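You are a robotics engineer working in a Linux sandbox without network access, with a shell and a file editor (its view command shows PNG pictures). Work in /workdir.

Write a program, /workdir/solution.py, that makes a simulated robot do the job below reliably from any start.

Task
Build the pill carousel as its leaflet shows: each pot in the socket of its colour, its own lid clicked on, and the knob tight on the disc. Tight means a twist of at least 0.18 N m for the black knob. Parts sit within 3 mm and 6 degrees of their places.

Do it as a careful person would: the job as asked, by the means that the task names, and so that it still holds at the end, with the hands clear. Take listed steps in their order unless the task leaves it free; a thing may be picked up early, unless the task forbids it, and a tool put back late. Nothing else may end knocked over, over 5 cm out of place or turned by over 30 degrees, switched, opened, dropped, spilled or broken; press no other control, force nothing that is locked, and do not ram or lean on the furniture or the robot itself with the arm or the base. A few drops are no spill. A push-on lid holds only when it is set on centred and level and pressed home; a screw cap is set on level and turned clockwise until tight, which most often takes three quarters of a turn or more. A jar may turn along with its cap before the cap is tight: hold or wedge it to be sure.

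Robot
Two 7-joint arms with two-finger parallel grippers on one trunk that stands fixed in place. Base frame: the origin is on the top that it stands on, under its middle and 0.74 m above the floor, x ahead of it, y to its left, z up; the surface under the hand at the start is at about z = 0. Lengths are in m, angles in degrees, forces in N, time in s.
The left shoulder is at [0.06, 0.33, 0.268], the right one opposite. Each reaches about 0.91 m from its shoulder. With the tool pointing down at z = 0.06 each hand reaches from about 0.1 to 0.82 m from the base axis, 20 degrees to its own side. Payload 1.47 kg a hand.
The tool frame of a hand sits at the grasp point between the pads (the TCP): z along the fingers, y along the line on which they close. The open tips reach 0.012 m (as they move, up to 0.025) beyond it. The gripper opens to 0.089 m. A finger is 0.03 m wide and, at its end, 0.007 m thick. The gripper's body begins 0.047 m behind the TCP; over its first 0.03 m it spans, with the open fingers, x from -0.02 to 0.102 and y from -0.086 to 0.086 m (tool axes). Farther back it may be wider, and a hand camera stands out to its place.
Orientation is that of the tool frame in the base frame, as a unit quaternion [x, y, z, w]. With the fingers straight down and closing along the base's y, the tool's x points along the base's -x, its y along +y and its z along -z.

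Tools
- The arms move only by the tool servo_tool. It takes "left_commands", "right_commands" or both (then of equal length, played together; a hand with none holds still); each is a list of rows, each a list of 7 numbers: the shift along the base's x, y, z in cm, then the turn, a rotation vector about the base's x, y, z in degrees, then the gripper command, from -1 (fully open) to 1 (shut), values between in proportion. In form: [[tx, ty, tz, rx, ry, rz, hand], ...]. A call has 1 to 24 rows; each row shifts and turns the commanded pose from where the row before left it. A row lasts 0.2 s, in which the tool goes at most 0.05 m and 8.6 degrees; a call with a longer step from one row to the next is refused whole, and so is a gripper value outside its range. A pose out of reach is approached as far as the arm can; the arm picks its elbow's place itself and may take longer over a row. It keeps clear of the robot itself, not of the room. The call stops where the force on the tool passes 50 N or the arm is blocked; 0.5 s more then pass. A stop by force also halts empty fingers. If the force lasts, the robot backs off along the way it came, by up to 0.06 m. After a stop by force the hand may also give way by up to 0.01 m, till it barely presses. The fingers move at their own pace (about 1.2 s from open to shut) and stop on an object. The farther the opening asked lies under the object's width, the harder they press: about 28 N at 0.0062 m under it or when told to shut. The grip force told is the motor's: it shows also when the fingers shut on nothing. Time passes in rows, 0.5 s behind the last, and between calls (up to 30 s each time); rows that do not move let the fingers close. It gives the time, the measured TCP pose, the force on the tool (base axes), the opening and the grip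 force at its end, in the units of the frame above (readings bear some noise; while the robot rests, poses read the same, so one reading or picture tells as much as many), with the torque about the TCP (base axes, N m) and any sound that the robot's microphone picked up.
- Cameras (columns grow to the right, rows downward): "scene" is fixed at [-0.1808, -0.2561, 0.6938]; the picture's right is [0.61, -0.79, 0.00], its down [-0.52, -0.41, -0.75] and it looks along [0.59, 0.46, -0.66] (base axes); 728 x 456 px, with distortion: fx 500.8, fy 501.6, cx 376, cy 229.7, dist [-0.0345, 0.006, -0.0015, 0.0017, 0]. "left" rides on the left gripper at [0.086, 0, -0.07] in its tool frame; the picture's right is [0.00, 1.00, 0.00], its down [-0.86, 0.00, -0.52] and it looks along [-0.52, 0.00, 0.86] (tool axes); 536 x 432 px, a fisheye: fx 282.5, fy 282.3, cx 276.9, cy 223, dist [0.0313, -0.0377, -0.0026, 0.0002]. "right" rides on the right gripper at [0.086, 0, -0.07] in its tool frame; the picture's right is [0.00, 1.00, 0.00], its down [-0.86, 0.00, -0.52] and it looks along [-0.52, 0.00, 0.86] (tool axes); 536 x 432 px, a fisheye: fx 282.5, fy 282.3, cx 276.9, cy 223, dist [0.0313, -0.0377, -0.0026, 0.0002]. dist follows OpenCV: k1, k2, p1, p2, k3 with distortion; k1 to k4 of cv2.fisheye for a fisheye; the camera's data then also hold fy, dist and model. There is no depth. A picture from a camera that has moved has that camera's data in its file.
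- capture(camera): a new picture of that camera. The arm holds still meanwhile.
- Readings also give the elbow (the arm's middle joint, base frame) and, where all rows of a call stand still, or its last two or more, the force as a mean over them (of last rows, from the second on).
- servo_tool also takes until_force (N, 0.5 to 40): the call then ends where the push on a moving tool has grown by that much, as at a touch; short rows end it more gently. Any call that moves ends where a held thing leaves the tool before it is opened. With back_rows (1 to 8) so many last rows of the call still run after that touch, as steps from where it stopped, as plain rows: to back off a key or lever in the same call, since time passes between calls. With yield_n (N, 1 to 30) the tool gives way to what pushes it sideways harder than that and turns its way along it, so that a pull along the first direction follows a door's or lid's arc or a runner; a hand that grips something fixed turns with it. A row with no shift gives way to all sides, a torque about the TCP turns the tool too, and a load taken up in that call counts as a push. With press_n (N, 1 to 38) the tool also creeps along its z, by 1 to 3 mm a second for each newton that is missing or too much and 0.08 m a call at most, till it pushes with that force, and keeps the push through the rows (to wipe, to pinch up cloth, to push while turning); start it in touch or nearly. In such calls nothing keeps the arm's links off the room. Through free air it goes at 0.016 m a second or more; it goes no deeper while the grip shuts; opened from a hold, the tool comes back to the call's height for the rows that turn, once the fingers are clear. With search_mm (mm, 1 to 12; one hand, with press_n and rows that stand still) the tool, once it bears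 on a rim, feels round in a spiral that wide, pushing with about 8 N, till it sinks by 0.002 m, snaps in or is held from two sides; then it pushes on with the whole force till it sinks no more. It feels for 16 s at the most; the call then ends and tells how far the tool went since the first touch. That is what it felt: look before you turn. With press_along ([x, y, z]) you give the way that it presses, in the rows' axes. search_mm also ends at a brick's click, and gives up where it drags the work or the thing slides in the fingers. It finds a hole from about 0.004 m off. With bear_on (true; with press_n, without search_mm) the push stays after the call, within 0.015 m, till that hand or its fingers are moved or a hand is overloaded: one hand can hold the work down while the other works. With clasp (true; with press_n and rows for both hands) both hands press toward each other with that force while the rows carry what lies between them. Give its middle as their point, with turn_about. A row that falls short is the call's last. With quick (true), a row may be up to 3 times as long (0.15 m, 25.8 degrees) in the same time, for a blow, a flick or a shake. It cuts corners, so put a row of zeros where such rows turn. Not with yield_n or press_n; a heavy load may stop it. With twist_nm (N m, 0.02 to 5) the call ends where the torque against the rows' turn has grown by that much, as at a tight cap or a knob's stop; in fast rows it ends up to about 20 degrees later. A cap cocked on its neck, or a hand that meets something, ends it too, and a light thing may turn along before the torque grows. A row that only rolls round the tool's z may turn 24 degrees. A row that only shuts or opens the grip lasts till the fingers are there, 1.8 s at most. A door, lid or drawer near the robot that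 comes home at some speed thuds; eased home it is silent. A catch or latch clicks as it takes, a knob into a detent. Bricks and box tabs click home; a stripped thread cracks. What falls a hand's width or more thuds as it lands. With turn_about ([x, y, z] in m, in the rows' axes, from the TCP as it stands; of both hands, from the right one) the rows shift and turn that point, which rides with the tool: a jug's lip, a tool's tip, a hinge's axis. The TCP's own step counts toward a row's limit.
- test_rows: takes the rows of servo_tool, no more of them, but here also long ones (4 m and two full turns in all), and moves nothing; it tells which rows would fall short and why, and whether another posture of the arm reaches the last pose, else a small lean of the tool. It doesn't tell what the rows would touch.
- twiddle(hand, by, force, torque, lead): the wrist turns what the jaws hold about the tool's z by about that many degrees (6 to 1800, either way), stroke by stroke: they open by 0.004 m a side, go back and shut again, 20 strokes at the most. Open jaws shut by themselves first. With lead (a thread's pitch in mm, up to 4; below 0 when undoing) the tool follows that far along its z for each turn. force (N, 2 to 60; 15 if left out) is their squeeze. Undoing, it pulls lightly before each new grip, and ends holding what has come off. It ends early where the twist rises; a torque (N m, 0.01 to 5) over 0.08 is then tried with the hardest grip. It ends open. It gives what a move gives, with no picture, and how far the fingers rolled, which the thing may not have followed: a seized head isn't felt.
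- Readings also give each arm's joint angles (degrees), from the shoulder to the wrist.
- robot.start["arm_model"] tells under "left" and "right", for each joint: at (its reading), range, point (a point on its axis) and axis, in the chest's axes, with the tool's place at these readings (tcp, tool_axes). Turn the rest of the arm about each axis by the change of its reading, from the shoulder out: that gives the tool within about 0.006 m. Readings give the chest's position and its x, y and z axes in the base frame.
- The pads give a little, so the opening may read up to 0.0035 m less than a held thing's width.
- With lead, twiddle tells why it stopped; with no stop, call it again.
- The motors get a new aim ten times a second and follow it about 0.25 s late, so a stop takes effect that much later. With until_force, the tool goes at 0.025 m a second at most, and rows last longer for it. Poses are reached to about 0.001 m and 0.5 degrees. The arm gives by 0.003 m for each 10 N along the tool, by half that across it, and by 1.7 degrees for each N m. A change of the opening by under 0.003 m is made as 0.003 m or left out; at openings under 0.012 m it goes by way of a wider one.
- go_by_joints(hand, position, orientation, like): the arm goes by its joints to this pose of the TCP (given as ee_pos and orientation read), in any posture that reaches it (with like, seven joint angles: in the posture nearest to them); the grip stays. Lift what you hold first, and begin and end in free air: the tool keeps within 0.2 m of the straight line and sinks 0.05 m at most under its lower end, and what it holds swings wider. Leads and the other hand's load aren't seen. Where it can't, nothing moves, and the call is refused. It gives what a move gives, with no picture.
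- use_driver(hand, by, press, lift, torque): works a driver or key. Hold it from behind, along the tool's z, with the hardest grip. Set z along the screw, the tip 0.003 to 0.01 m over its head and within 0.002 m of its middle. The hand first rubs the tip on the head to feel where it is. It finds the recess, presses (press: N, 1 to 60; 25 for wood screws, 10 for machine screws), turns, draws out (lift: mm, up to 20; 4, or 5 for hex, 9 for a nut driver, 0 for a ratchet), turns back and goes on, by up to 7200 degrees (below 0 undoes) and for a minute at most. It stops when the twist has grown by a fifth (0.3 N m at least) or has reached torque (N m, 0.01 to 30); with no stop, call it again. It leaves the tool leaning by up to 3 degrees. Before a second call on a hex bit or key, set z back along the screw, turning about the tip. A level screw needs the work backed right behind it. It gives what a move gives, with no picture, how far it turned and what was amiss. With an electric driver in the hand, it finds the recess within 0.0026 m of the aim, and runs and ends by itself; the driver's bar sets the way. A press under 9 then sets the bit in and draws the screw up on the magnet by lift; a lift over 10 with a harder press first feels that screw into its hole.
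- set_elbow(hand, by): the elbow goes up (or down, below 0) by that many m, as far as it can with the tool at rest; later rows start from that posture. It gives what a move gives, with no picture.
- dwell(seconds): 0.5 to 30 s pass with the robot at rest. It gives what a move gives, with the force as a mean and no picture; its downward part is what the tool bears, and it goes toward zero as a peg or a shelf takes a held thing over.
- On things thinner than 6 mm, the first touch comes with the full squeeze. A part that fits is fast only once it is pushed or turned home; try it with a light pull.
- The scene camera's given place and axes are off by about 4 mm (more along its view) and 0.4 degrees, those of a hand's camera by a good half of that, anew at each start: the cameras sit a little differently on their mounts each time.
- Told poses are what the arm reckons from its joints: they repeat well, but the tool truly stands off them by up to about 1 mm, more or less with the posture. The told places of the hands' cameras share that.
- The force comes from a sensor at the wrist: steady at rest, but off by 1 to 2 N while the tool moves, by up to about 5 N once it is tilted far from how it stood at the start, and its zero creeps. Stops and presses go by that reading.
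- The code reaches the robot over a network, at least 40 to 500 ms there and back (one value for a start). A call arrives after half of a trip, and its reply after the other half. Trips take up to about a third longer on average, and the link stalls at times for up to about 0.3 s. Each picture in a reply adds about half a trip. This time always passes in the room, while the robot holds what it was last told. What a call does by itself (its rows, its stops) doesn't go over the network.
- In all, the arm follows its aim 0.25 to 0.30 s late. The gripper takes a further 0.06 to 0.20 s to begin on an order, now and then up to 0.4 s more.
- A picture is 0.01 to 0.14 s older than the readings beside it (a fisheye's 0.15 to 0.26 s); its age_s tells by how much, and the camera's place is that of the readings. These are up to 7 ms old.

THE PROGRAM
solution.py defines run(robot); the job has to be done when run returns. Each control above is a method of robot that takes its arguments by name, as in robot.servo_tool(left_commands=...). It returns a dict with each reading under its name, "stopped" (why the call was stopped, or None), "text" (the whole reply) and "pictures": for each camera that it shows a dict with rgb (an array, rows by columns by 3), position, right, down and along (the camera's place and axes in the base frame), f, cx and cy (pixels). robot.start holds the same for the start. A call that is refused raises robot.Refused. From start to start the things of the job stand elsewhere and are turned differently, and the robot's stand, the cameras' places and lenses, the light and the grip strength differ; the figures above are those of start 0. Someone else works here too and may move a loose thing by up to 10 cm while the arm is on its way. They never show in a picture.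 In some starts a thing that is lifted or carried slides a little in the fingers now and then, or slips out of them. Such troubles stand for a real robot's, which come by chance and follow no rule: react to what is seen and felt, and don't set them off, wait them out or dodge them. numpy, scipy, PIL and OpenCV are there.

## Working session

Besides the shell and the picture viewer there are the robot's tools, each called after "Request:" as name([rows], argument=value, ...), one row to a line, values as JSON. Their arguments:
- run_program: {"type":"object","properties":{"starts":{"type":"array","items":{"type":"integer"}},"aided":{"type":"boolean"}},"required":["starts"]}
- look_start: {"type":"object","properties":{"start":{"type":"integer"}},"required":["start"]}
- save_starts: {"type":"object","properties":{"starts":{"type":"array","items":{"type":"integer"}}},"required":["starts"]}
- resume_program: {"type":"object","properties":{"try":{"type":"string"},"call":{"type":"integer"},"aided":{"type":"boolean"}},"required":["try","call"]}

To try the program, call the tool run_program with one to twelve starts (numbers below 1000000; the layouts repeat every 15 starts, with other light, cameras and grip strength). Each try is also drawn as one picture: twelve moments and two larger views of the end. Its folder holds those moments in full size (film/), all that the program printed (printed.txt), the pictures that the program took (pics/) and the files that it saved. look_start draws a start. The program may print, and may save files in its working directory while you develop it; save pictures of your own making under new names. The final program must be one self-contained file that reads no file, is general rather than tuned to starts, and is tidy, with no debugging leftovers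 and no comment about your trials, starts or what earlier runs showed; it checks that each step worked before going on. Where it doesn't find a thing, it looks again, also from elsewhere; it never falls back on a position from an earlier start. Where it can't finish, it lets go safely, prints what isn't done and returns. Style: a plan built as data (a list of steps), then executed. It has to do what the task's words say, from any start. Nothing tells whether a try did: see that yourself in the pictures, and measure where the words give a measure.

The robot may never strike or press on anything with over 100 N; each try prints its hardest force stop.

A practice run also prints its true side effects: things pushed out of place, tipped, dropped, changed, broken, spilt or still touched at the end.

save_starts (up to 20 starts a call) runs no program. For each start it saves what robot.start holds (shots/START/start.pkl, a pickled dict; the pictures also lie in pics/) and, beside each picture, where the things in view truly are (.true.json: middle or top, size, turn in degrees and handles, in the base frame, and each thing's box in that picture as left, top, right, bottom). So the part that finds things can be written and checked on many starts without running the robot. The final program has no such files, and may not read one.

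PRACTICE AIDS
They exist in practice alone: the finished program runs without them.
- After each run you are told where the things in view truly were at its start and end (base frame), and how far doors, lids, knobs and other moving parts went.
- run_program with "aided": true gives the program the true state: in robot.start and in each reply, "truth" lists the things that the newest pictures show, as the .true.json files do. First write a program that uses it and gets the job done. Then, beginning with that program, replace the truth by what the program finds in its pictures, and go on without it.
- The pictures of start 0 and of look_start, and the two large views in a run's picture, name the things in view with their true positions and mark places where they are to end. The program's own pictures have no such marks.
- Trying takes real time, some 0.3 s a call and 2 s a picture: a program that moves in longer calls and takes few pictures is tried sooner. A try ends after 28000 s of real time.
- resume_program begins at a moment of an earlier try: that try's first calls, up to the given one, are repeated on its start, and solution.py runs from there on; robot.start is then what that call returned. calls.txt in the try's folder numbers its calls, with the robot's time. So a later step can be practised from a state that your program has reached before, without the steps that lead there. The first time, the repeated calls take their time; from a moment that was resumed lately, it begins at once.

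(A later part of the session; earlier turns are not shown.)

```bash
cd /workdir; cat src/40_arm.py; sed -n 1,330p src/50_skills.py
```

```text
# ---------------------------------------------------------------- moving an arm

def grip_command(opening):
    return float(np.clip(1.0 - 2.0 * opening / OPEN, -1.0, 1.0))


class Arm:
    """One arm: keeps the pose it was last told, moves it, and notes what it hears."""

    def __init__(self, robot, name, readings):
        self.robot, self.name, self.readings = robot, name, readings
        self.shoulder, self.side = SHOULDERS[name], np.sign(SHOULDERS[name][1])
        self.opening = OPEN
        self.sounds = []
        self.mount = np.zeros(6)  # correction of its camera's told place
        self.aim = self.measured()

    def read(self, what):
        return self.readings[f"{self.name}_{what}"]

    def measured(self):
        return np.array(self.read("ee_pos")), Rotation.from_quat(self.read("orientation"))

    @property
    def height(self):
        return self.read("ee_pos")[2]

    @property
    def gripping(self):
        return self.read("finger_force") > 8.0

    @property
    def pose(self):
        """The told pose, with the heading counted as the wrist is wound."""
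        place, turn = self.aim
        x_axis, y_axis, z_axis = turn.as_matrix().T
        wrist = self.read("joint angles")[6] * self.side
        wound = bearing(place[:2] - self.shoulder) + wrist
        heading = wound + wrap(bearing(y_axis) + 90.0 - wound)
        return np.r_[place, heading, np.degrees(np.arctan2(x_axis[2], -z_axis[2]))]

    def polar(self, swing, radius, z, wrist, pitch=0.0):
        return np.r_[self.shoulder + radius * compass(swing), z, swing + wrist, pitch]

    def to_polar(self, pose):
        swing = self.swing_at(pose)
        return np.array([swing, self.radius_at(pose), pose[2], pose[3] - swing, pose[4]])

    def swing_at(self, place):
        return bearing(place[:2] - self.shoulder)

    def radius_at(self, place):
        return float(length(place[:2] - self.shoulder))

    def rows(self, poses):
        (place, turn), grip, rows = self.aim, grip_command(self.opening), []
        for pose in poses:
            after = attitude(pose)
            rows.append([*((pose[:3] - place) * 100.0).tolist(),
                         *(after * turn.inv()).as_rotvec(degrees=True).tolist(), grip])
            place, turn = pose[:3], after
        return rows

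    def paced(self, path, step, turn=7.8):
        """Poses along a path from the present pose, one for each row."""
        path = np.vstack([self.pose, *path])
        change = np.diff(path, axis=0)
        cost = np.maximum(length(change[:, :3]) / step, length(change[:, 3:]) / turn)
        cost = np.r_[0.0, np.cumsum(np.where(cost < 1e-9, 1.5, cost))]  # a repeat is a pause
        marks = np.linspace(0.0, cost[-1], int(np.ceil(cost[-1])) + 1)[1:]
        if cost[-1] > 0.5:
            marks = np.r_[marks[:-1], cost[-1] - 0.25 * marks[0], cost[-1]]
        return np.column_stack([np.interp(marks, cost, column) for column in path.T])

    def reaches(self, path):
        poses = self.paced(path, 0.02, 10.0)
        if len(poses) > 24:
            keep = np.linspace(0, len(poses) - 6, 20).round().astype(int)[1:]
            poses = np.vstack([poses[keep], poses[-5:]])
        try:
            reply = self.robot.test_rows(**{f"{self.name}_commands": self.rows(poses)})
        except self.robot.Refused:
            return False
        return "fall short" not in reply["text"]

    def call(self, tool, **arguments):
        reply = getattr(self.robot, tool)(**arguments)
        self.readings.update(reply)
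        self.sounds += [line for line in reply["text"].splitlines() if line.startswith("heard")]
        return reply

    def heard(self, sound):
        return any(sound in line for line in self.sounds)

    def servo(self, poses, **options):
        """Runs through poses; tells whether the call ended early in a way that is no trouble."""
        for first in range(0, len(poses), 24):
            batch, empty = poses[first:first + 24], not self.gripping
            reply = self.call("servo_tool", **{f"{self.name}_commands": self.rows(batch)},
                              **options)
            self.aim = batch[-1][:3].copy(), attitude(batch[-1])
            why = "out of reach" if "out of reach" in reply["text"] else reply["stopped"]
            if why:
                if "asked" in why or "search_mm" in options or (empty and "left the tool" in why):
                    return True
                self.trim()
                raise Trouble(why)
        return False

    def follow(self, path, step=0.04):
        """Moves through free air and comes to rest at the path's end."""
        goal = path[-1]
        for _ in range(3):
            self.servo([*self.paced(path, step), goal])
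            place, turn = self.measured()
            if (length(place - goal[:3]) < 0.0025
                    and (turn * attitude(goal).inv()).magnitude() < np.radians(1.2)):
                return
            self.aim, path, step = (place, turn), [goal], 0.01
            if length(self.read("contact_force")) > 10.0:
                break
        raise Trouble(f"the {self.name} arm did not arrive")

    def feel(self, start, goal, force=4.0, step=0.003):
        """Goes along a line that begins close by and stops at a touch; tells if there was one."""
        self.trim()
        touched = self.servo(self.paced([start, goal], step), until_force=force)
        if touched:
            way = unit(goal[:3] - start[:3])
            self.aim = start[:3] + way * ((self.measured()[0] - start[:3]) @ way), self.aim[1]
        return touched

    def look(self):
        picture = self.call("capture", camera=self.name)["pictures"][self.name]
        return View(picture, self.mount, self.measured(), self.read("gripper_width"))

    def trim(self):
        """Counts further moves from where the tool is, so that its lag is made up."""
        self.aim = self.measured()

    def press(self, force, path=None, rows=3, **options):
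        """Pushes down with a force, standing still or along a path."""
        poses = [self.pose] * rows if path is None else self.paced(path, 0.005)
        stopped = self.servo(poses, press_n=force, **options)
        give = 0.0003 * max(self.read("contact_force")[2], 0.0)
        self.aim[0][2] = self.height - give
        return stopped

    def grip(self, opening):
        self.opening = opening
        row = [0.0] * 6 + [grip_command(opening)]
        if self.call("servo_tool", **{f"{self.name}_commands": [row]})["stopped"]:
            self.trim()

    def holds(self, width):
        return self.gripping and abs(self.read("gripper_width") - width) < 0.004

    def shut_on(self, width):
        """Shuts the fingers; tells whether they meet a thing that wide."""
        self.grip(width - 0.008)
        return self.holds(width)

    def twist(self, width, torque):
        """Grips a thing, winds it clockwise up to a torque and lets go; gives the torque felt."""
        slack, felt = self.read("ft_torque")[2], 0.0
        for _ in range(40 * self.shut_on(width)):
            self.servo([self.pose - [0.0, 0.0, 0.0, 0.3, 0.0]])
            felt = self.read("ft_torque")[2] - slack
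            if felt >= torque:
                break
        self.grip(width + 0.012)
        self.trim()
        return felt

    def unwind(self, pose):
        """Goes by its joints to a pose, into the posture that has the elbow on top."""
        swing, _, _, wrist, _ = (self.to_polar(pose) * self.side).tolist()
        with contextlib.suppress(self.robot.Refused):
            self.call("go_by_joints", hand=self.name, position=pose[:3].tolist(),
                      orientation=attitude(pose).as_quat().tolist(),
                      like=[-0.6 * swing, -12.0, -0.4 * swing, 135.0, 0.0, 57.0, wrist])
        self.trim()


# ---------------------------------------------------------------- getting about and looking

# Poses from which the table is looked over, as swing, radius, z, wrist and pitch.
FIRST_LOOKS = [(88, 0.30, 0.27, 90, 15), (58, 0.32, 0.27, 90, 15), (28, 0.32, 0.27, 90, 15),
               (-2, 0.32, 0.27, 90, 15), (-32, 0.34, 0.27, 90, 15), (-62, 0.36, 0.27, 90, 15),
               (-60, 0.42, 0.27, 20, 15), (-50, 0.38, 0.27, -50, 10)]
SECOND_LOOKS = [(-65, 0.33, 0.25, -60, 20), (-35, 0.34, 0.28, 0, 22), (0, 0.3, 0.25, -40, 5),
                (35, 0.34, 0.28, 0, 22), (70, 0.28, 0.25, -30, 10), (120, 0.26, 0.25, 30, 10)]
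PARKED = {"left": (85, 0.38, 0.33), "right": (-15, 0.29, 0.33)}


class Scout:
    """Takes a hand about the work space, one arm at a time, and finds things with its camera."""

    def __init__(self, robot):
        readings = dict(robot.start)
        self.left, self.right = Arm(robot, "left", readings), Arm(robot, "right", readings)
        self.arm = self.right
        self.room = Room()
        self.hold = None
        self.tried = []  # poses from which the present piece of work has been tried
        self.gauged = []  # places round which the heights of other things have been measured

    def use(self, arm):
        """Gives the work space to this arm."""
        if arm is not self.arm:
            self.park()
            self.arm = arm

    def park(self):
        wrist = np.clip(self.arm.to_polar(self.arm.pose)[3], -140.0, 140.0)
        if not self.travel(self.arm.polar(*PARKED[self.arm.name], wrist)):
            raise Trouble(f"the {self.arm.name} arm does not get out of the way")

    def lift(self, by):
        self.arm.follow([backed(self.arm.pose, by)], 0.02)

    def travel(self, goal):
        return self.approach([(0.0, [goal])]) is not None

    def go(self, route):
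        """Follows a route; where it leads close by other things, slowly and feeling for them."""
        arm = self.arm
        poses = arm.paced(route, 0.01)
        tight = np.flatnonzero(self.room.gaps(poses, arm.opening, self.hold)[1] < 0.003)
        if len(tight):
            arm.follow([arm.pose, *poses[:tight[0]]])
            if arm.servo(arm.paced(poses[tight[0]:tight[-1] + 1], 0.003, 2.0), until_force=7.0):
                arm.trim()
                reached = length(poses[:, :3] - arm.pose[:3]).argmin()
                arm.follow([poses[max(reached - 3, 0)]], 0.01)
                raise Trouble("something is in the hand's way")
            route = poses[tight[-1]:]
        arm.follow(route)

    def rank(self, arm, options, opening, beside=None, costs=0.0, wanted_wrist=None):
        """Orders ways of doing a piece of work, each a list of poses, by ease and by room."""
        options, tried = np.array(options), np.reshape(self.tried, (-1, 5))
        known, other = (gap.min(1) for gap in self.room.gaps(options, opening, beside=beside))
        wanted_wrist = arm.to_polar(arm.pose)[3] if wanted_wrist is None else wanted_wrist
        ranked = []
        for poses, gap, leeway, cost in zip(options, known, other, np.zeros(len(options)) + costs):
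            _, radius, _, wrist, pitch = arm.to_polar(poses[-1])
            folded = min(arm.radius_at(backed(pose, 0.27)) for pose in poses)
            novelty = length((tried - poses[-1]) / [0.03, 0.03, 0.03, 45.0, 20.0])
            if (gap > 0.0005 and leeway > -0.02 and folded > 0.165
                    and radius < FAR + 0.003 * abs(pitch)):
                cost += (6.0 * max(1.0 - gap / 0.018, 0.0) ** 2
                         + 14.0 * max(1.0 - leeway / 0.022, 0.0) ** 2
                         + 130.0 * max(NEAR + 0.02 - folded, 0.0)
                         + 3.0 * np.exp(-novelty ** 2).sum()
                         + abs(pitch) / 30.0 + max(outward_lean(wrist, pitch) - EASY_LEAN, 0.0) / 6.0
                         + abs(wrist - wanted_wrist) / 150.0 + (wrist / 250.0) ** 2)
                ranked.append((cost, poses))
        return sorted(ranked, key=lambda option: option[0])

    def ease_arm(self):
        """Takes the hand over open ground, and the arm there into its usual posture.  With the
        upper arm upright, as in these poses, that hardly moves the hand."""
        arm = self.arm
        wrist = np.clip(arm.to_polar(arm.pose)[3], -120.0, 120.0)
        poses = np.array([arm.polar(swing, 0.44, 0.15, wrist) for swing in range(-45, 91, 15)])
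        costs = (0.02 * length(poses[:, :3] - arm.pose[:3]) + 0.1 * length(poses[:, :2] - WORK_MIDDLE)
                 - np.minimum(np.minimum(*self.room.gaps(poses, OPEN)), 0.07))
        pose = self.go_first([(costs[i], [poses[i]]) for i in costs.argsort()[:4]])
        if pose is None:
            arm.unwind(arm.polar(arm.swing_at(arm.pose), 0.3, 0.33, wrist))
        else:
            arm.unwind(arm.polar(arm.swing_at(pose), 0.4, 0.17, wrist))

    def go_first(self, ranked):
        """Goes to the first pose of the best way that the arm can follow; gives its last."""
        for _, poses in ranked[:30]:
            route = self.room.route(self.arm, poses[0], self.hold)
            if self.arm.reaches([*route, *poses[1:]]):
                self.tried.append(poses[-1])
                self.go(route)
                return poses[-1]
        return None

    def approach(self, ranked):
        """The same; where the arm is wound up or finds no way, after easing its posture."""
        wound = abs(self.arm.read("joint angles")[2]) > (110.0 if self.hold else 75.0)
        pose = None if wound else self.go_first(ranked)
        if pose is None and ranked:
            self.ease_arm()
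            pose = self.go_first(ranked)
        return pose

    def tour(self, looks):
        self.use(self.left)
        for look in looks:
            if self.travel(self.arm.polar(*look)):
                yield self.arm.look()

    def look_at(self, place, height, wrists=WRISTS[4:-4], short_of=0.02):
        """A picture of a place and its surroundings from above."""
        self.use(self.left)
        arm, options, costs = self.arm, [], []
        for wrist, nearer, higher in itertools.product(wrists, (0.0, 0.06, 0.12), (0.0, 0.05, 0.1)):
            spot = place[:2] - short_of * compass(arm.swing_at(place) + wrist)
            radius = np.clip(arm.radius_at(spot) - nearer, NEAR + 0.03, FAR - 0.1)
            z = min(height + higher, 0.32)
            options.append([arm.polar(arm.swing_at(spot), radius, z, wrist, 100.0 * (z - 0.14))])
            costs.append(420.0 * (nearer ** 2 + higher ** 2))
        if self.approach(self.rank(arm, options, arm.opening, costs=costs)) is None:
            raise NoView("there is no pose to look from")
        if not self.hold and arm.opening < OPEN:
            arm.grip(OPEN)
        return arm.look()

    def look_round(self, place):
        """Close pictures of a place from three sides."""
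        side = np.copysign(100.0, self.left.to_polar(self.left.pose)[3])
        return [self.look_at(place, 0.14, WRISTS[abs(WRISTS - wrist) < 22])
                for wrist in (side, 0.0, -side)]

    def look_at_ends(self, part):
        """Slanting pictures of the two ends of a part that lies on its side."""
        for sign in (1.0, -1.0):
            wrist = bearing(sign * part.axes[:, 2]) - self.left.swing_at(part.middle)
            with contextlib.suppress(NoView):
                yield self.look_at(part.middle, 0.14, WRISTS[abs(wrap(WRISTS - wrist)) < 32], -0.075)

    def gauge(self, place):
        """Measures how high the other things round a place are; tells whether that was new."""
        if any(length(place - other) < 0.06 for other in self.gauged):
            return False
        self.gauged.append(place)
        views = [self.look_at(place, 0.27, WRISTS[8:-8], 0.08)]
        pose = self.arm.pose
        for turn in (180.0, 90.0):
            self.arm.follow([shifted(pose, np.r_[0.033 * compass(pose[3] + turn), 0.0])])
            views.append(self.arm.look())
        self.room.chart(views[:1], skyline(views))
        return True

    def survey(self):
        """Finds the base and the parts, and with the base the true seat of the camera."""
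        room = self.room
        views = list(self.tour(FIRST_LOOKS))
        if not room.identify(views):
            views += self.tour(SECOND_LOOKS)
            room.identify(views)
        if room.base is None:
            raise Trouble("the base is nowhere to be seen")
        room.chart(views)
        self.gauge(room.base.foot)
        close = self.look_round(room.base.foot)
        base = find_base(close) or room.base
        change, share = fit(close, lambda c: base.moved(c).features(),
                            [0.005, 0.005, 0.0, 0.05] + [0.0025] * 3 + [0.005] * 3,
                            [base.post], (9, 6, 4, 2.5, 2), np.zeros(6))
        room.set_base(base.moved(change))
        if share < 0.8:
            raise Trouble("the pictures of the base do not agree")
        self.left.mount = change[4:]

    def search(self, part, near):
        """Finds a part that is not where or how it was thought to be: round a place, then
        all over the table."""
        room, studied = self.room, []
        room.remove(part)
        for view in itertools.chain([self.look_at(near, 0.22)],
                                    self.tour(SECOND_LOOKS + FIRST_LOOKS)):
            for place in [*room.traces(part, view), np.r_[near[:2], 0.02]]:
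                if all(length(place[:2] - other[:2]) > 0.025 for other in studied):
                    studied.append(place)
                    with contextlib.suppress(NoView):
                        if self.study(part, place):
                            return
        raise Trouble(f"the {part} is nowhere to be seen")

    def study(self, part, place):
        """Looks closely for a part at a place, however it lies; tells whether it is there."""
        room, views = self.room, self.look_round(place)
        if room.over_base(place, 0.03):
            self.measure_base(views)
        seen, share = room.examine(part, views, place)
        if share < 0.6 or (part.colour in HUES and room.foreign(seen)):
            return False
        if seen.lying:
            seen = right_way_round(list(self.look_at_ends(seen)) or views, seen, room.things())
        part.foot, part.lean = seen.foot, seen.lean
        if abs(seen.axes[2, 2]) > 0.97 and seen.middle[2] < part.shape.height / 2 + 0.002:
            part.lean = lean_to(np.sign(seen.axes[2, 2]) * UP)
            part.foot = np.r_[seen.middle[:2], part.shape.height * (seen.tilt > 90.0)]
        if room.in_place(seen):
            room.fit(part)
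        return True

    def measure(self, part, view):
        """By how much a part stands off where it was thought to; None if it is not there."""
        others = [other for other in self.room.things() if other is not part]
        others += [self.hold.at(self.arm.measured())] if self.hold else []
        change, share = fit([view], lambda c: [part.moved(c)], [0.005, 0.005, 0.0007, 0, 0, 0],
                            others, (12, 7, 4, 2.5, 2))
        enough = 0.6 if part.kind == "pot" else 0.45  # glare may hide the edge of a flat top
        return change[:3] * [1, 1, 0] if share > enough else None

    def measure_base(self, views):
        """Corrects the base's place by its outlines; tells whether it was found."""
        room = self.room
        before, held = room.base, [self.hold.at(self.arm.measured())] if self.hold else []
        for afresh in (False, True):
            base = (find_base(views) or before) if afresh else before
            room.set_base(base)
            change, share = fit(views, lambda c: base.moved(c).features(),
                                [0.004, 0.004, 0.001, 0.04],
                                [base.post, *room.fitted, *room.loose(), *held], (9, 5, 3, 2))
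            if share > 0.65:
                room.set_base(base.moved(change))
                return True
        room.set_base(before)
        return False

    def look_at_base(self):
        for height, wrists in ((0.15, WRISTS[4:-4]), (0.24, WRISTS[4:9]), (0.24, WRISTS[-9:-4])):
            if self.measure_base([self.look_at(self.room.base.foot, height, wrists)]):
                return
        raise Trouble("the base is not to be seen")

    def measure_hold(self, view):
        """Corrects how the held part lies in the fingers by its outline; tells if that showed."""
        if not self.arm.holds(self.hold.width):
            raise Trouble(f"the {self.hold.part} has left the fingers")
        tool, fits = self.arm.measured(), []
        axes = np.kron(np.eye(2), tool[1].as_matrix())
        for slide, tip in itertools.product((0.0, 0.005, 0.01), (0.0, -0.25, 0.25)):
            guess = self.hold.at(tool).moved(axes @ [0.0, 0.0, slide, 0.0, tip, 0.0])
            change, share = fit([view], lambda c: [guess.moved(axes @ c)],
                                [0.002, 0.002, 0.002, 0.0, 0.06, 0.0], (), (10, 6, 3, 2, 2))
            fits.append((share, guess.moved(axes @ change)))
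            if share > 0.8:
                break
        share, seen = max(fits, key=lambda pair: pair[0])
        if share < 0.55:
            return False
        if seen.tilt < 3.0:
            level = replace(seen, lean=np.zeros(3))
            change, _ = fit([view], lambda c: [level.moved(c)], [0.002] * 3 + [0] * 3, (), (3, 2))
            seen = level.moved(change)
        back = tool[1].inv()
        self.hold = Hold(self.hold.part, back.apply(seen.foot - tool[0]), back.apply(seen.axes[:, 2]))
        return True


# ---------------------------------------------------------------- taking and leaving things

class Handler(Scout):
    """Picks parts up, however they lie, and sets them down."""

    def grips(self, part, later_wrist):
        """The ways to grip a loose part, as arm, opening and ranked poses; the best first."""
        widths, choices = [part.shape.grip_width] + [part.shape.height] * part.lying, []
        for arm, (grade, play), width in itertools.product(
                (self.left, self.right), enumerate((0.022, 0.01, 0.006)), widths):
            toll = 7.0 * (arm is self.right) + 4.0 * grade
            if any(ranked[0][0] < toll + 2.0 for _, _, ranked in choices):
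                continue
            options, costs = [], []
            for pose in grasp_poses(part, arm.swing_at(part.foot), grade):
                hold = Hold.taking(part, pose)
                if hold.width == width and span(part, pose) < width + play - 0.004:
                    options.append([backed(pose, 0.055), backed(pose, 0.025), raised(pose), pose])
                    costs.append(toll + 100.0 * abs(hold.foot[0]) if hold.square
                                 else toll + 3.0 + hold.awkwardness(PITCHES).min())
            ranked = options and self.rank(arm, options, width + play, part.middle, costs, later_wrist)
            choices += [(arm, width + play, ranked)] * bool(ranked)
        return sorted(choices, key=lambda choice: choice[2][0][0])

    def reach_for(self, part, later_wrist):
        """Brings an open hand over a loose part; gives the pose in which to grip it."""
        swing = self.left.swing_at(part.foot)
        above = np.array([np.r_[part.middle + 0.02 * UP, swing + wrist, 0.0] for wrist in WRISTS])
        if np.mean(self.room.gaps(above, OPEN)[1] < 0.015) > 0.7:
            self.gauge(part.middle)
        for arm, opening, ranked in self.grips(part, later_wrist):
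            self.use(arm)
            arm.opening = opening
            pose = self.approach(ranked)
            if pose is not None:
                return pose
        raise NoGrip(f"no hand gets at the {part}")

    def pick(self, part, later_wrist):
        """Takes a loose part up."""
        for _ in range(3):
            pose = self.reach_for(part, later_wrist)
            shift = self.measure(part, self.arm.look())
            if shift is not None:
                part.foot, pose = part.foot + shift, shifted(pose, shift)
                if not self.arm.reaches([backed(pose, 0.05), backed(pose, -0.002), raised(pose)]):
                    continue
                if self.grasp(part, pose):
                    self.room.remove(part)
                    return self.arm.follow([raised(pose)], 0.02)
            self.search(part, part.middle)
        raise NoGrip(f"the {part} could not be gripped")

    def grasp(self, part, pose):
        """Goes down round a part and shuts the fingers; tells whether they hold it."""
        arm, hold, opening = self.arm, Hold.taking(part, pose), self.arm.opening
        start = backed(pose, length(arm.pose[:3] - pose[:3]))
        if not arm.feel(backed(start, -0.005), pose, 6.0, 0.004):
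            if arm.shut_on(hold.width):
                self.hold = hold
                return True
```

```bash
cd /workdir; sed -n 330,700p src/50_skills.py; cat src/60_plan.py
```

```text
                return True
            arm.grip(opening)
        arm.follow([start], 0.02)
        return False

    def release(self, rise):
        width, self.hold = self.hold.width, None
        self.arm.grip(width + 0.01)
        self.lift(rise)

    def lower(self, goal, above):
        """Feels the held part down to a pose; gives how far above that it came to rest."""
        arm = self.arm
        arm.follow([raised(goal, arm.pose[2] - goal[2])] * 2
                   + [raised(goal, above + 0.003)], 0.02)
        arm.feel(raised(goal, above), raised(goal, -0.005))
        if not arm.holds(self.hold.width):
            raise Trouble(f"the {self.hold.part} has left the fingers")
        return arm.height - goal[2]

    def tip_over(self):
        """Draws a lid that stands on its edge along the table, so that it turns in the fingers
        and will fall mouth down."""
        arm = self.arm
        way = -0.02 * unit(self.hold.at(arm.measured()).axes[:, 2] * [1, 1, 0])
        arm.servo(arm.paced([arm.pose, arm.pose, shifted(arm.pose, way)], 0.002),
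                  press_n=10.0, press_along=[0.0, 0.0, -1.0])
        arm.trim()

    def set_down(self, doubtful=False):
        """Puts the held part on a free spot in easy reach: upright if the wrist can turn it
        that far, else on its side.  Where it is in doubt how the part lies, it looks."""
        arm, hold, part = self.arm, self.hold, self.hold.part
        pitches = sorted({min(PITCHES[abs(PITCHES) <= most], key=hold.awkwardness)
                          for most in (20.0, 45.0, 60.0)})
        costs = np.tile(hold.awkwardness(np.array(pitches)), len(WRISTS))
        for spot in self.room.free_spots(part, arm.pose, arm):
            goals = [hold.landing(spot, arm.swing_at(spot) + wrist, pitch)
                     for wrist in WRISTS for pitch in pitches]
            options = [[raised(goal, 0.05), backed(goal, 0.055), goal] for goal in goals]
            goal = self.approach(self.rank(arm, options, hold.width + 0.01, costs=costs))
            if goal is None:
                continue
            if self.lower(goal, 0.042) < 0.01:
                if part.kind == "lid" and 60.0 < hold.tilt(goal[4]) < 110.0 and not hold.axis[1]:
                    self.tip_over()
                part.foot, part.lean = spot, np.zeros(3)
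                self.release(0.055)
                if doubtful or hold.tilt(goal[4]) > 10.0:
                    self.search(part, spot)
                return
            arm.follow([raised(goal, 0.06)], 0.02)
        raise Trouble(f"there is no place to set the {part} down")

    def take(self, part, later_wrist):
        """Gets a part into the left hand, upright between fingers that point straight down."""
        for _ in range(5):
            self.pick(part, later_wrist)
            if self.arm is self.left and self.hold.square:
                return
            self.set_down()
        raise Trouble(f"the {part} could not be taken from above")

    def recover(self):
        """After trouble: gets the hand clear and empty, and finds what has fallen from it."""
        arm, hold = self.arm, self.hold
        arm.trim()
        push = np.array(arm.read("contact_force"))
        if length(push) > 10.0:
            arm.follow([shifted(arm.pose, 0.015 * unit(push))], 0.01)
        if not (hold and arm.shut_on(hold.width)):
            self.hold = None
            arm.grip(min(max(arm.read("gripper_width"), hold.width if hold else 0.0) + 0.008, OPEN))
        if hand_points(arm.pose, arm.opening, self.hold)[:, 2].min() < STUD_TOP:
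            ways_out = (backed(arm.pose, 0.03), raised(arm.pose, 0.03), arm.pose)
            arm.follow([next((way for way in ways_out if arm.reaches([way])), arm.pose)], 0.02)
        if self.hold:
            self.set_down(doubtful=True)
        elif hold:
            self.search(hold.part, arm.pose[:3])

    def let_go(self):
        """Puts whatever is still in the fingers down on what lies beneath it."""
        arm = self.arm
        arm.trim()
        if arm.gripping:
            arm.feel(arm.pose, raised(arm.pose, -arm.height))
            arm.grip(min(arm.read("gripper_width") + 0.01, OPEN))
            self.hold = None
            self.lift(0.05)


# ---------------------------------------------------------------- building

# How far the hand stands off a part's place so that the camera sees both it and the part.
STAND_OFF = {"pot": 0.003, "closed pot": 0.012, "lid": 0.027, "disc": 0.1, "knob": 0.085}
PRESSING_GAP = 0.015  # between fingertips that press or feel


class Builder(Handler):
    """What the robot can do to the kit.  Each skill checks its result or raises Trouble."""

    def __init__(self, robot):
        super().__init__(robot)
        self.base_shift, self.base_turn = np.zeros(3), 0.0  # how far the robot has moved it

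    def move_base(self, shift, turn):
        """Takes the base by its post and shifts and turns it, just off the table."""
        arm, room = self.left, self.room
        self.look_at_base()
        arm.opening = 0.034
        before, post = room.base, room.base.post
        grips = [grasp_pose(post, arm.swing_at(post.foot) + wrist - turn / 2, pitch)
                 for wrist in WRISTS[abs(WRISTS) <= 135.0 - abs(turn) / 2] for pitch in (0.0, -8.0)]
        change = np.r_[shift, turn, 0.0]
        sweeps = np.linspace(grips, grips + change, 7)
        costs = abs(sweeps[0, :, 4]) - 500.0 * np.minimum(room.gaps(sweeps, 0.022)[1].min(0), 0.02)
        ranked = self.rank(arm, [[backed(pose, 0.06), pose] for pose in grips], arm.opening,
                           post.foot, costs, -turn / 2)
        pose = self.approach([(cost, [over, pose, pose + change, pose])
                              for cost, (over, pose) in ranked])
        if pose is None or not self.grasp(post, pose):
            raise Trouble("the base could not be taken by its post")
        self.hold, goal = None, pose + change
        try:
            arm.follow([raised(pose, 0.004)] * 2 + [raised(goal, 0.004)], 0.01)
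            arm.feel(raised(goal, 0.004), goal, step=0.001)
        finally:
            arm.grip(0.034)
            self.lift(0.06)
            room.set_base(before.moved(np.r_[shift, np.radians(turn)]))
            self.look_at_base()
            self.base_shift += room.base.foot - before.foot
            self.base_turn += wrap(room.base.turn - before.turn)

    def bring_in_reach(self, part):
        """Where the base stands close to the left shoulder, eases it out a little and turns
        a part's place away from the shoulder."""
        arm, room = self.left, self.room
        for _ in range(4):
            if arm.radius_at(room.place(part)) >= NEAR - 0.005:
                return
            middle, swing = room.base.foot, arm.swing_at(room.base.foot)
            shifts = [np.r_[size * compass(swing + angle), 0.0] - self.base_shift
                      for size in (0.015, 0.03, 0.044) for angle in range(-60, 61, 15)]
            shifts = [shift for shift in shifts if room.base_room(middle + shift) > 0.008]
            shift = max([np.zeros(3), *shifts], key=lambda s: min(arm.radius_at(middle + s), 0.275)
                        - 0.1 * length(s))
            turn = 0.0
            if arm.radius_at(room.place(part) + shift) < NEAR and length(shift) < 0.01:
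                waiting = [room.base.direction(other.colour) for other in room.parts.values()
                           if other.kind == part.kind and other not in room.fitted
                           and other.colour in HUES and arm.radius_at(room.place(other)) < NEAR]
                if not waiting:
                    return
                turn = min(np.arange(-175.0, 176.0, 5.0), key=lambda t: abs(t) + 10.0 * max(
                    abs(wrap(np.array(waiting) + t - swing)).max() - 100.0, 0.0))
            self.move_base(shift, turn)

    def turn_base_back(self):
        for _ in range(3):
            if abs(wrap(self.base_turn)) < 8.0:
                return
            self.move_base(np.zeros(3), -wrap(self.base_turn))
        raise Trouble("the base does not turn back")

    def ways_in(self, hold):
        """Ways to bring a held part to its place, best first: poses to look, to go in, to rest."""
        kind, place = hold.part.kind, self.room.place(hold.part)
        rise = ENTRY[kind] - place[2] + 0.021
        goals = [hold.pose(place, self.left.swing_at(place) + wrist) for wrist in WRISTS]
        options = [[shifted(goal, np.r_[-STAND_OFF[kind] * compass(goal[3]), rise]),
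                    raised(goal, rise), goal] for goal in goals]
        return self.rank(self.left, options, hold.width + 0.01, place)

    def aim(self, part):
        """Carries the held part to its place and measures both; gives the pose that seats it."""
        arm, room = self.arm, self.room
        for _ in range(4):
            place = room.place(part)
            goal = self.approach(self.ways_in(self.hold))
            if goal is None:
                raise Trouble(f"the place of the {part} is out of reach")
            view = arm.look()
            if not self.measure_hold(view):
                continue
            if not self.hold.square:
                raise Trouble(f"the {part} has slid in the fingers")
            if not self.measure_base([view]):
                self.look_at_base()
            elif length(room.place(part) - place) < 0.008:
                pot = room.parts.get(("pot", part.colour))
                shift = self.measure(pot, view) if part.kind == "lid" else np.zeros(3)
                if shift is not None and length(shift) < 0.003:
                    return self.hold.pose(room.place(part) + shift, goal[3])
        raise Trouble(f"the place of the {part} could not be measured")

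    def clear_base(self):
        """Takes what has fallen on the base off it; pots that hem it in stand aside meanwhile."""
        room, aside = self.room, []
        for part in room.loose():
            while room.over_base(part.middle):
                try:
                    self.pick(part, None)
                except NoGrip:
                    pots = [pot for pot in room.fitted if pot.kind == "pot"]
                    if not pots or part.colour not in HUES or len(aside) > 3:
                        raise
                    aside.append(min(pots, key=lambda pot: length(pot.middle - part.middle)))
                    room.loosen(aside[-1])
                    self.pick(aside[-1], None)
                self.set_down()
        for pot in aside:
            self.seat(pot)

    def seat(self, part):
        """Brings a part from the table to its place and lets go of it there."""
        arm, room = self.left, self.room
        if part.foot is None:
            self.search(part, room.base.foot)
        if part in room.fitted:
            return
        self.clear_base()
        self.bring_in_reach(part)
        seated = room.seated(part)
        ways_in = self.ways_in(Hold.taking(seated, grasp_pose(seated, 0.0, 0.0)))
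        self.take(part, arm.to_polar(ways_in[0][1][-1])[3] if ways_in else None)
        depth = ENTRY[part.kind] - REST[part.kind]
        for _ in range(3):
            goal = self.aim(part)
            high = self.lower(goal, depth + 0.003)
            if 0.5 * min(depth, 0.008) < high < depth + 0.003:
                arm.press(8.0, search_mm=3)
                arm.trim()
                arm.feel(arm.pose, np.r_[arm.pose[:2], goal[2] - 0.005, goal[3:]])
                high = arm.height - goal[2]
            if -0.0045 < high <= 0.5 * min(depth, 0.008) and arm.holds(self.hold.width):
                found = self.hold.at(arm.measured()).foot - room.place(part)
                room.set_base(room.base.moved(np.r_[found, 0.0]))
                room.fit(part)
                return self.release(part.shape.height - part.shape.tip_height + 0.025)
            arm.follow([np.r_[arm.pose[:2], goal[2] + depth + 0.02, goal[3:]]], 0.02)
        raise Trouble(f"the {part} does not go into its place")

    def come_over(self, part, opening, wanted_wrist=None):
        """Brings the empty hand over a fitted part; gives the pose in which to grip it."""
        self.use(self.left)
        arm, swing = self.arm, self.arm.swing_at(part.foot)
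        if length(arm.pose[:2] - part.foot[:2]) > 0.012:
            self.look_at_base()
        arm.opening = opening
        poses = [grasp_pose(part, swing + wrist, 0.0) for wrist in WRISTS]
        options = [[backed(pose, part.shape.height + 0.012), pose] for pose in poses]
        pose = self.approach(self.rank(arm, options, opening, part.foot, 0.0, wanted_wrist))
        if pose is None:
            raise Trouble(f"the {part} is out of reach")
        return pose

    def touch_top(self, part):
        """Sets the fingertips on a fitted part; gives the height at which they meet it."""
        self.tried.clear()
        heading, reach = self.come_over(part, PRESSING_GAP)[3], finger_reach(PRESSING_GAP)
        top = np.r_[part.foot + (part.shape.height + reach) * UP, heading, 0.0]
        self.arm.grip(PRESSING_GAP)
        self.arm.feel(raised(top, 0.008), raised(top, -0.014))
        return self.arm.height - reach

    def fit_lid(self, lid):
        """Sets a lid on its pot and presses it, with the fingertips, till it clicks."""
        arm = self.left
        arm.sounds.clear()
        self.seat(lid)
        if abs(self.touch_top(lid) - LID_TOP) > 0.003:
            self.lift(0.04)
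            self.search(lid, lid.foot)
            raise Trouble(f"the {lid} does not sit on its pot")
        for force in (22.0, 30.0, 38.0):
            arm.press(force)
            if arm.heard("snap"):
                break
        self.lift(0.025)
        if not arm.heard("snap") and not self.lifts_pot(lid):
            raise Trouble(f"the {lid} did not click")

    def lifts_pot(self, lid):
        """Raises a lid, sees whether its pot comes along, and sets it back."""
        pose = self.come_over(lid, lid.shape.grip_width + 0.012)
        if not self.grasp(lid, pose):
            return False
        self.room.remove(lid)
        self.lift(0.032)
        shift = self.measure(self.room.parts["pot", lid.colour], self.arm.look())
        if self.lower(pose, 0.02) > 0.004:
            self.arm.press(8.0, search_mm=3)
        self.room.fit(lid)
        self.release(0.035)
        return shift is None or length(shift) > 0.003

    def screw_on(self, knob):
        """Starts the knob's thread under a light push, runs it down and twists it tight."""
        arm, width = self.left, knob.shape.grip_width
        pose = raised(self.come_over(knob, width + 0.014, 135.0), 0.002)
        swing = arm.swing_at(pose)
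        if not self.grasp(knob, pose):
            self.search(knob, knob.foot)
            raise Trouble("the knob is not on the stud")
        self.hold = None
        arm.press(5.0, [np.r_[pose[:3], swing - abs(pose[3] - swing), 0.0]], twist_nm=TIGHT)
        arm.grip(width + 0.012)
        arm.trim()
        arm.follow([np.r_[pose[:2], arm.height, swing + 60.0, 0.0]])
        for _ in range(4):
            reply = arm.call("twiddle", hand=arm.name, by=1080, force=25, torque=TIGHT,
                             lead=THREAD_PITCH_MM)
            arm.trim()
            if reply["stopped"]:
                break
        twist = arm.twist(width, TIGHT)
        self.lift(0.03)
        foot = self.touch_top(knob) - knob.shape.height
        self.lift(0.04)
        if foot > KNOB_HOME + 0.0025 or twist < TIGHT:
            raise Trouble(f"the knob stands {1000 * (foot - KNOB_HOME):.0f} mm over the disc "
                          f"and took a twist of {twist:.2f} N m")

    def inspect(self, kind):
        """Looks whether the fitted parts of a kind sit in their places; finds those that do not."""
        room = self.room
        views = self.look_round(room.base.foot)
        if not self.measure_base(views):
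            self.look_at_base()
            raise Trouble("the base is not where it was")
        for part in [part for part in room.fitted if part.kind == kind]:
            change, share = fit(views, lambda c: [part.moved(c)], [0.002] * 3 + [0.04, 0.04, 0.0],
                                [other for other in room.things() if other is not part], (4, 3, 2))
            if share < 0.6 or not room.in_place(part.moved(change)):
                self.search(part, part.foot)
                if part not in room.fitted:
                    raise Trouble(f"the {part} is not in its place")


# ---------------------------------------------------------------- the plan

MOST_FAILURES = 8


@dataclass
class Step:
    """A piece of the job.  Steps of one stage may be taken in any order."""
    stage: int
    words: str
    skill: object
    arguments: tuple = ()
    done: bool = False
    failures: int = 0

    @property
    def part(self):
        return next((thing for thing in self.arguments if isinstance(thing, Part)), None)


def make_plan(builder):
    parts = builder.room.parts
    pots, lids = ([parts[kind, colour] for colour in COLOURS] for kind in ("pot", "lid"))
    disc, knob = parts["disc", "grey"], parts["knob", "black"]
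    return [
        Step(0, "find the base and the parts", builder.survey),
        *[Step(1, f"put the {pot} in its socket", builder.seat, (pot,)) for pot in pots],
        Step(2, "see that the pots are in place", builder.inspect, ("pot",)),
        *[Step(3, f"click the {lid} on", builder.fit_lid, (lid,)) for lid in lids],
        Step(4, "see that the lids are in place", builder.inspect, ("lid",)),
        Step(5, "turn the base as it stood", builder.turn_base_back),
        Step(6, "put the disc on the post", builder.seat, (disc,)),
        Step(7, "see that the disc is in place", builder.inspect, ("disc",)),
        Step(8, "set the knob on the stud", builder.seat, (knob,)),
        Step(9, "screw the knob tight", builder.screw_on, (knob,)),
    ]


def urgency(builder, step):
    """Orders steps: by stage, then those first whose place and part are in easy reach."""
    given_up = step.failures >= MOST_FAILURES
    if step.part is None or step.part.foot is None or builder.room.base is None:
        return step.stage, given_up, step.failures // 2, True, 0.0
    reach = builder.left.radius_at
    return (step.stage, given_up, step.failures // 2, reach(builder.room.place(step.part)) < NEAR,
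            -step.failures - min(reach(step.part.foot), NEAR + 0.05))


def attempt(words, skill, *arguments):
    """Uses a skill; tells whether it went well, and prints why not."""
    try:
        skill(*arguments)
    except Exception as trouble:  # whatever the cause, the hand has to be brought to safety
        print(f"Could not {words}: {trouble}")
        return False
    return True


def execute(builder, plan):
    """Works through the plan till all is done or a step has failed too often."""
    while not all(step.done for step in plan):
        step = min((step for step in plan if not step.done), key=lambda s: urgency(builder, s))
        if step.failures >= MOST_FAILURES:
            return
        step.done = attempt(step.words, step.skill, *step.arguments)
        if step.done:
            builder.tried.clear()
        else:
            step.failures += 1
            if not any(attempt("recover", builder.recover) for _ in range(4)):
                return
        for other in plan:
            other.done &= other.part is None or other.part in builder.room.fitted


def run(robot):
    builder = Builder(robot)
    plan = make_plan(builder)
    execute(builder, plan)
    attempt("let go", builder.let_go)
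    attempt("draw the hand back", builder.park)
    undone = [step.words for step in plan if not step.done]
    print("Not done: " + "; ".join(undone) if undone else "The carousel is built.")
```

```bash
cd /workdir; cat src/90_dev.py; cat dev/x5.py; cat dev/x4.py; cat mk.sh; cat dev/ed.py; cat dev/gr.sh dev/lg.sh dev/ev.sh; ls; ls dev
```

```text
# ================================================================ development hooks
import pickle as _pk, time as _tm, traceback as _tb
_LOG = open("log.txt", "w")
np.set_printoptions(precision=4, suppress=True, linewidth=200)
_D = {"depth": 0, "calls": 0, "t": 0.0}
def _say(*a): print("%6.1f #%d" % (_D["t"], _D["calls"]), " " * _D["depth"], *a, file=_LOG, flush=True)
def _short(x):
    if isinstance(x, Part): return f"{x}@{None if x.foot is None else x.foot.round(4)}"
    if isinstance(x, np.ndarray): return str(x.round(4)) if x.size < 12 else "arr"
    if isinstance(x, (float, np.floating)): return "%.4f" % x
    if isinstance(x, (bool, np.bool_, int, str, type(None))): return str(x)
    if isinstance(x, Arm): return x.name
    return type(x).__name__
def _wrap(cls, name, after=None, pre=True):
    f = getattr(cls, name)
    def g(self, *a, **k):
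        args = ",".join(_short(x) for x in a)
        if pre: _say(">", name, args)
        _D["depth"] += 1
        try: r = f(self, *a, **k)
        except Exception as e:
            _D["depth"] -= 1; _say("!", name, repr(e)[:200]); raise
        _D["depth"] -= 1
        if r is not None or after or not pre: _say("<", name, "" if pre else args, "=", _short(r), after(self, r, *a) if after else "")
        return r
    setattr(cls, name, g)
for _n in "survey gauge search pick grasp set_down move_base aim lower recover look_at_base park seat fit_lid screw_on inspect lifts_pot let_go".split():
    _wrap(Builder, _n)
def _true(p):
    return _T.get({"pot": f"{p.colour} pill pot", "lid": f"{p.colour} pot lid", "disc": "grey locking disc"}.get(p.kind))
_wrap(Builder, "measure", None, False)
_wrap(Builder, "touch_top", None, False)
_wrap(Arm, "twist", None, False)
_wrap(Builder, "study", lambda s, r, p, *a: (f"middle {p.middle} tilt {p.tilt:.0f} az {bearing(p.axes[:, 2]):.0f}" if r else "") + f" TRUE {_true(p)}", False)
_wrap(Builder, "measure_base", lambda s, r, *a: f"{s.room.base.foot[:2]} {s.room.base.turn:.2f}", False)
_wrap(Builder, "measure_hold", lambda s, r, *a: f"{s.hold.part.kind} {s.hold.foot * 1e3} pitch {s.hold.pitch:.1f}", False)
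_wrap(Builder, "approach", lambda s, r, ranked: "" if r is None else "%s %s J%s" % ([(i, round(float(c), 1)) for i, (c, p) in enumerate(ranked) if (p[-1] == r).all()][:1], s.arm.to_polar(r).round(3), np.round(s.arm.read("joint angles")).astype(int)), False)
def attempt(words, skill, *a):
    try: skill(*a)
    except Exception as e:
        m = str(e).split("hand): ")[-1]
        print(f"#{_D['calls']} {words.replace('the ', '')[:22]}: {'fake' if 'FAKE' in m else 'SLIP' if 'left the tool' in m else m[:60]}", end="; ")
        _D["fails"] = _D.get("fails", 0) + ("left the tool" not in str(e))
        if _D["fails"] > _FAULT["fails"]: raise SystemExit("too many failures")
        if not isinstance(e, Trouble): _say(_tb.format_exc()); raise SystemExit(_tb.format_exc()[-500:])
        return False
    return True
_like = likelihood
def likelihood(v, p, k):
    r = _like(v, p, k); _say("  likely %.2f tilt %.0f" % (r, p.tilt)); return r
_FAULT = {"p": 0.0, "left": 99, "calls": 1500, "late": 0.3, "fails": 7}
_RNG = np.random.default_rng()
import json as _js
_look = Arm.look
def _look2(s):
    v = _look(s)
    with open("views.jsonl", "a") as f: print(_js.dumps(dict(call=_D["calls"], pos=s.read("ee_pos"), quat=s.read("orientation"), w=s.read("gripper_width"), force=s.read("finger_force"), mount=s.mount.tolist(), truth=_T)), file=f)
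    return v
Arm.look = _look2
_fit = fit
def fit(*a, **k):
    r = _fit(*a, **k); _say("  fit", (r[0] * 1e3).round(2), "%.2f" % r[1]); return r
_T = {}
class _Spy:
    def __init__(s, r): s.r = r; s.start = r.start; s.Refused = r.Refused
    def __getattr__(s, name):
        def f(**k):
            _D["calls"] += 1
            if _D["calls"] > _FAULT["calls"]: raise SystemExit("call limit")
            rows = k.get("left_commands", [])
            try:
                if name == "servo_tool" and len(k) == 1 and len(rows) > 5 and _D.get("force", 0) > 8 and _D["w"] > 0.02 and length(np.sum(rows, 0)[:2]) > 8 and _FAULT["left"] > 0 and _RNG.random() < _FAULT["p"]:
                    _FAULT["left"] -= 1
                    n = int(_RNG.uniform(_FAULT["late"], 1.0) * (len(rows) - 3))
                    s.r.servo_tool(left_commands=rows[:n] + [r[:6] + [r[6] - 0.5] for r in rows[n:n + 3]])
                    st = s.r.servo_tool(left_commands=[[0] * 6 + [rows[0][6]]]); _D["calls"] += 1
                    st["stopped"] = "FAKE the held thing left the tool"
                else: st = getattr(s.r, name)(**k)
                _D["force"], _D["w"] = st.get("left_finger_force", _D.get("force", 0)), st.get("left_gripper_width", _D.get("w", 0))
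            except s.Refused as e: _say("  .", name, "REFUSED", e); raise
            _D["t"] = st.get("t", _D["t"])
            h = k.get("hand") or ("right" if "right_commands" in k else "left")
            ex = [l[:230] for l in st["text"].split("\n") if not l.startswith(("left_", "right_", "chest", "t:", "left joints", "right joints", "truth"))]
            if name == "capture":
                ch = []
                for t in st.get("truth") or []:
                    now = (t["centre"], t.get("tilt"), t["yaw"] if "base" in t["name"] else "")
                    if _T.setdefault(t["name"], now) != now: ch.append(f"{t['name']} {now[0]} {now[1]} {now[2]}")
                    _T[t["name"]] = now
                _say("  . capture", "TRUTH " + "; ".join(ch) if ch else "")
            elif name == "test_rows":
                if "fall short" in st["text"]: _say("  . test", " | ".join(ex)[:300])
            else: _say("  .", name[:5], len(k.get(h + "_commands", [])), {a: b for a, b in k.items() if "commands" not in a} or "", st[h + "_ee_pos"], "F", st[h + "_contact_force"], "Tz", st[h + "_ft_torque"][2], "w", st[h + "_gripper_width"], st[h + "_finger_force"], "ez", st[h + "_elbow"][2], " | ".join(ex))
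            return st
        return f
_run = run
def run(robot):
    t0 = _tm.time()
    try: _run(_Spy(robot))
    except SystemExit as e: print(e)
    except Exception: _say(_tb.format_exc()); print(_tb.format_exc()[-600:])
    print("sim %.0f s, real %.0f s, cpu %.0f, calls %d" % (_D["t"], _tm.time() - t0, _tm.process_time(), _D["calls"]))
def _run(robot):
    b = Builder(robot); plan = make_plan(b)
    for stage, n in ((1, 1), (3, 3), (6, 2), (8, 4)):
        steps = [s for s in plan if s.stage == stage]; step = steps[_RNG.integers(len(steps))]
        _FAULT.update(left=0); execute(b, [s for s in plan if s.stage <= stage and s is not step])
        _FAULT.update(p=1.0, left=n, late=0.05); _D["fails"] = 0
        execute(b, [s for s in plan if s.stage <= stage])
        if not step.done: return print("STUCK")
    execute(b, plan); b.park(); print([s.words for s in plan if not s.done])
_FAULT.update(fails=5, calls=1800)
def _drop(b, part):
    b.take(part, None); room = b.room; rng = _RNG
    far = {"pot": 0.05, "lid": 0.045, "disc": 0.11, "knob": 0.085}[part.kind]
    spot = room.base.foot + np.r_[rng.uniform(0.028, far) * compass(b.arm.swing_at(room.base.foot) + rng.uniform(-130, 130)), 0.088]
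    for _ in range(5):
        if b.travel(b.hold.pose(spot, b.arm.swing_at(spot) + rng.choice([-1, 1]) * rng.uniform(80, 130)) + [0, 0, 0, 0, rng.uniform(-5, 5)]): break
    b.arm.grip(0.06)
def _run(robot):
    b = Builder(robot); plan = make_plan(b)
    for stage, n in ((1, 2), (3, 4), (6, 2), (8, 2)):
        steps = [s for s in plan if s.stage == stage]; step = steps[_RNG.integers(len(steps))]
        execute(b, [s for s in plan if s.stage <= stage and s is not step])
        for i in range(n):
            if step.part in b.room.fitted: b.room.fitted.remove(step.part)
            _D["fails"] = 0; first = _D["calls"]
            attempt("drop", _drop, b, step.part); attempt("recover", b.recover)
            trial = Step(0, "seat", b.seat, (step.part,)); execute(b, [trial]); print("#%d-%d" % (first, _D["calls"]), step.part, trial.done, end="; ")
            if not trial.done: return
    execute(b, plan); b.park(); print([s.words for s in plan if not s.done])
_FAULT.update(fails=5, calls=2200)
#!/bin/sh
cd /workdir; if [ "$1" = final ]; then cat src/[0-8]*.py > solution.py; else cat src/[0-8]*.py src/90_dev.py $1 > solution.py; fi; python3 -m py_compile solution.py && wc -l solution.py
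def edit(f,*pairs):
    f='/workdir/src/'+f; s=open(f).read()
    for a,b in pairs:
        assert s.count(a)==1,(f,a,s.count(a)); s=s.replace(a,b)
    open(f,'w').write(s)
def between(f,a,b,new):
    f='/workdir/src/'+f; s=open(f).read(); i=s.index(a); j=s.index(b,i) if b else len(s); open(f,'w').write(s[:i]+new+s[j:])
#!/bin/bash
# gr.sh run from to: grasps, set-downs and studies in brief
awk -v a=${2:-0} -v b=${3:-9999} '{n=substr($2,2)+0} n>=a&&n<=b' /workdir/runs/$1/log.txt | python3 -c "
import sys,re
o=[]
for l in sys.stdin:
    n=l.split()[1] if len(l.split())>1 else ''; N=lambda s:[float(x) for x in re.findall(r'-?\d+\.?\d*',s)]
    if '> grasp' in l: p=N(l.split('],[')[-1]); o.append('%s G z%.0f h%.0f p%.0f'%(n,p[2]*1e3,p[3],p[4]))
    elif '< grasp' in l: o[-1]+=(' ok ' if 'True' in l else ' NO ')+w
    elif '> lower' in l: p=N(l.split('lower')[1]); o.append('L p%.0f'%p[4])
    elif '< lower' in l: o[-1]+=' %.1f'%(N(l)[-1]*1e3)
    elif '< study' in l: o.append('S '+(re.search(r'tilt \d+ az -?\d+',l)[0].replace('tilt ','t').replace('az ','a') if 'True' in l else 'none')+' '+re.sub(r'0\.|[^0-9,-]','',l.split('TRUE')[1]).strip(','))
    elif '< measure ' in l and 'None' in l.split('=')[-1]: o.append('unseen')
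    elif re.search(r'#\d+  ! ',l): o.append(n+' !'+l.split('Trouble')[-1][2:50].strip())
    if '> grasp' in l: w=''
    if '. servo' in l and o and o[-1][-1:].isdigit() and ' G ' in o[-1] and 'ok' not in o[-1] and 'NO' not in o[-1]:
        if 'asked' in l: w+='touch@%.0f'%(N(l.split('}')[1])[2]*1e3)
        elif 'servo 1 ' in l and not w: w='w%.0f'%(N(l.split(' w ')[1])[0]*1e3)
print('|'.join(o))"
#!/bin/bash
# lg.sh run from to
awk -v a=$2 -v b=$3 '{n=substr($2,2)+0} n>=a&&n<=b' /workdir/runs/$1/log.txt | grep -vE "^ *[0-9.]+ #[0-9]+ +(! (aim|pick|approach)|> (lower|grasp|aim))" | sed -E "s/; the commanded pose.*//; s/the force on the tool changed by as much as was asked/TOUCH/; s/\(left hand\)//; s/ +/ /g; s/'until_force'/uf/; s/, /,/g; s/,View//; s/head pan,tilt: \[[^]]*\]( \|)?//; s/left hand out of reach,approached as far as the arm can/SHORT/; s/ list =//" | cut -c1-${4:-190}
#!/bin/bash
# ev.sh run [from to]: slips, studies and failures in brief
awk -v a=${2:-0} -v b=${3:-9999} '{n=substr($2,2)+0} n>=a&&n<=b' /workdir/runs/$1/log.txt | grep -E "< study|< grasp = False|#[0-9]+  ! |< measure .*None|> set_down" | sed -E "s/^ *[0-9.]+ //; s/ +/ /g; s/@None,\[[^]]*\]//; s/, ''\)/)/; s/, /,/g; s/Trouble\(.(stopped in row [0-9]+ .left hand.: )?//; s/the held thing left the tool.*/SLIP/; s/,View//; s/< //; s/> set_down /SD/; s/ middle//" | cut -c1-130 | paste -sd'|' | fold -w 4000
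__pycache__
dev
mk.sh
pics
runs
shots
solution.py
src
src_v1
src_v2
start0
v
a_tmp.py
cases.py
e1.py
ed.py
ev.sh
gr.sh
lay.py
lg.sh
lib.py
mkresume.py
mock.py
mont.py
nasty.pkl
nasty.py
pk2png.py
reg.py
t1.py
t10.py
t11.py
t12.py
t13.py
t14.py
t15.py
t2.py
t3.py
t4.py
t5.py
t6.py
t7.py
t8.py
t9.py
tight.py
vlib.py
x1.py
x2.py
x3.py
x4.py
x5.py
x_fault.py
x_reset.py
x_stereo.py
xlib.py
```

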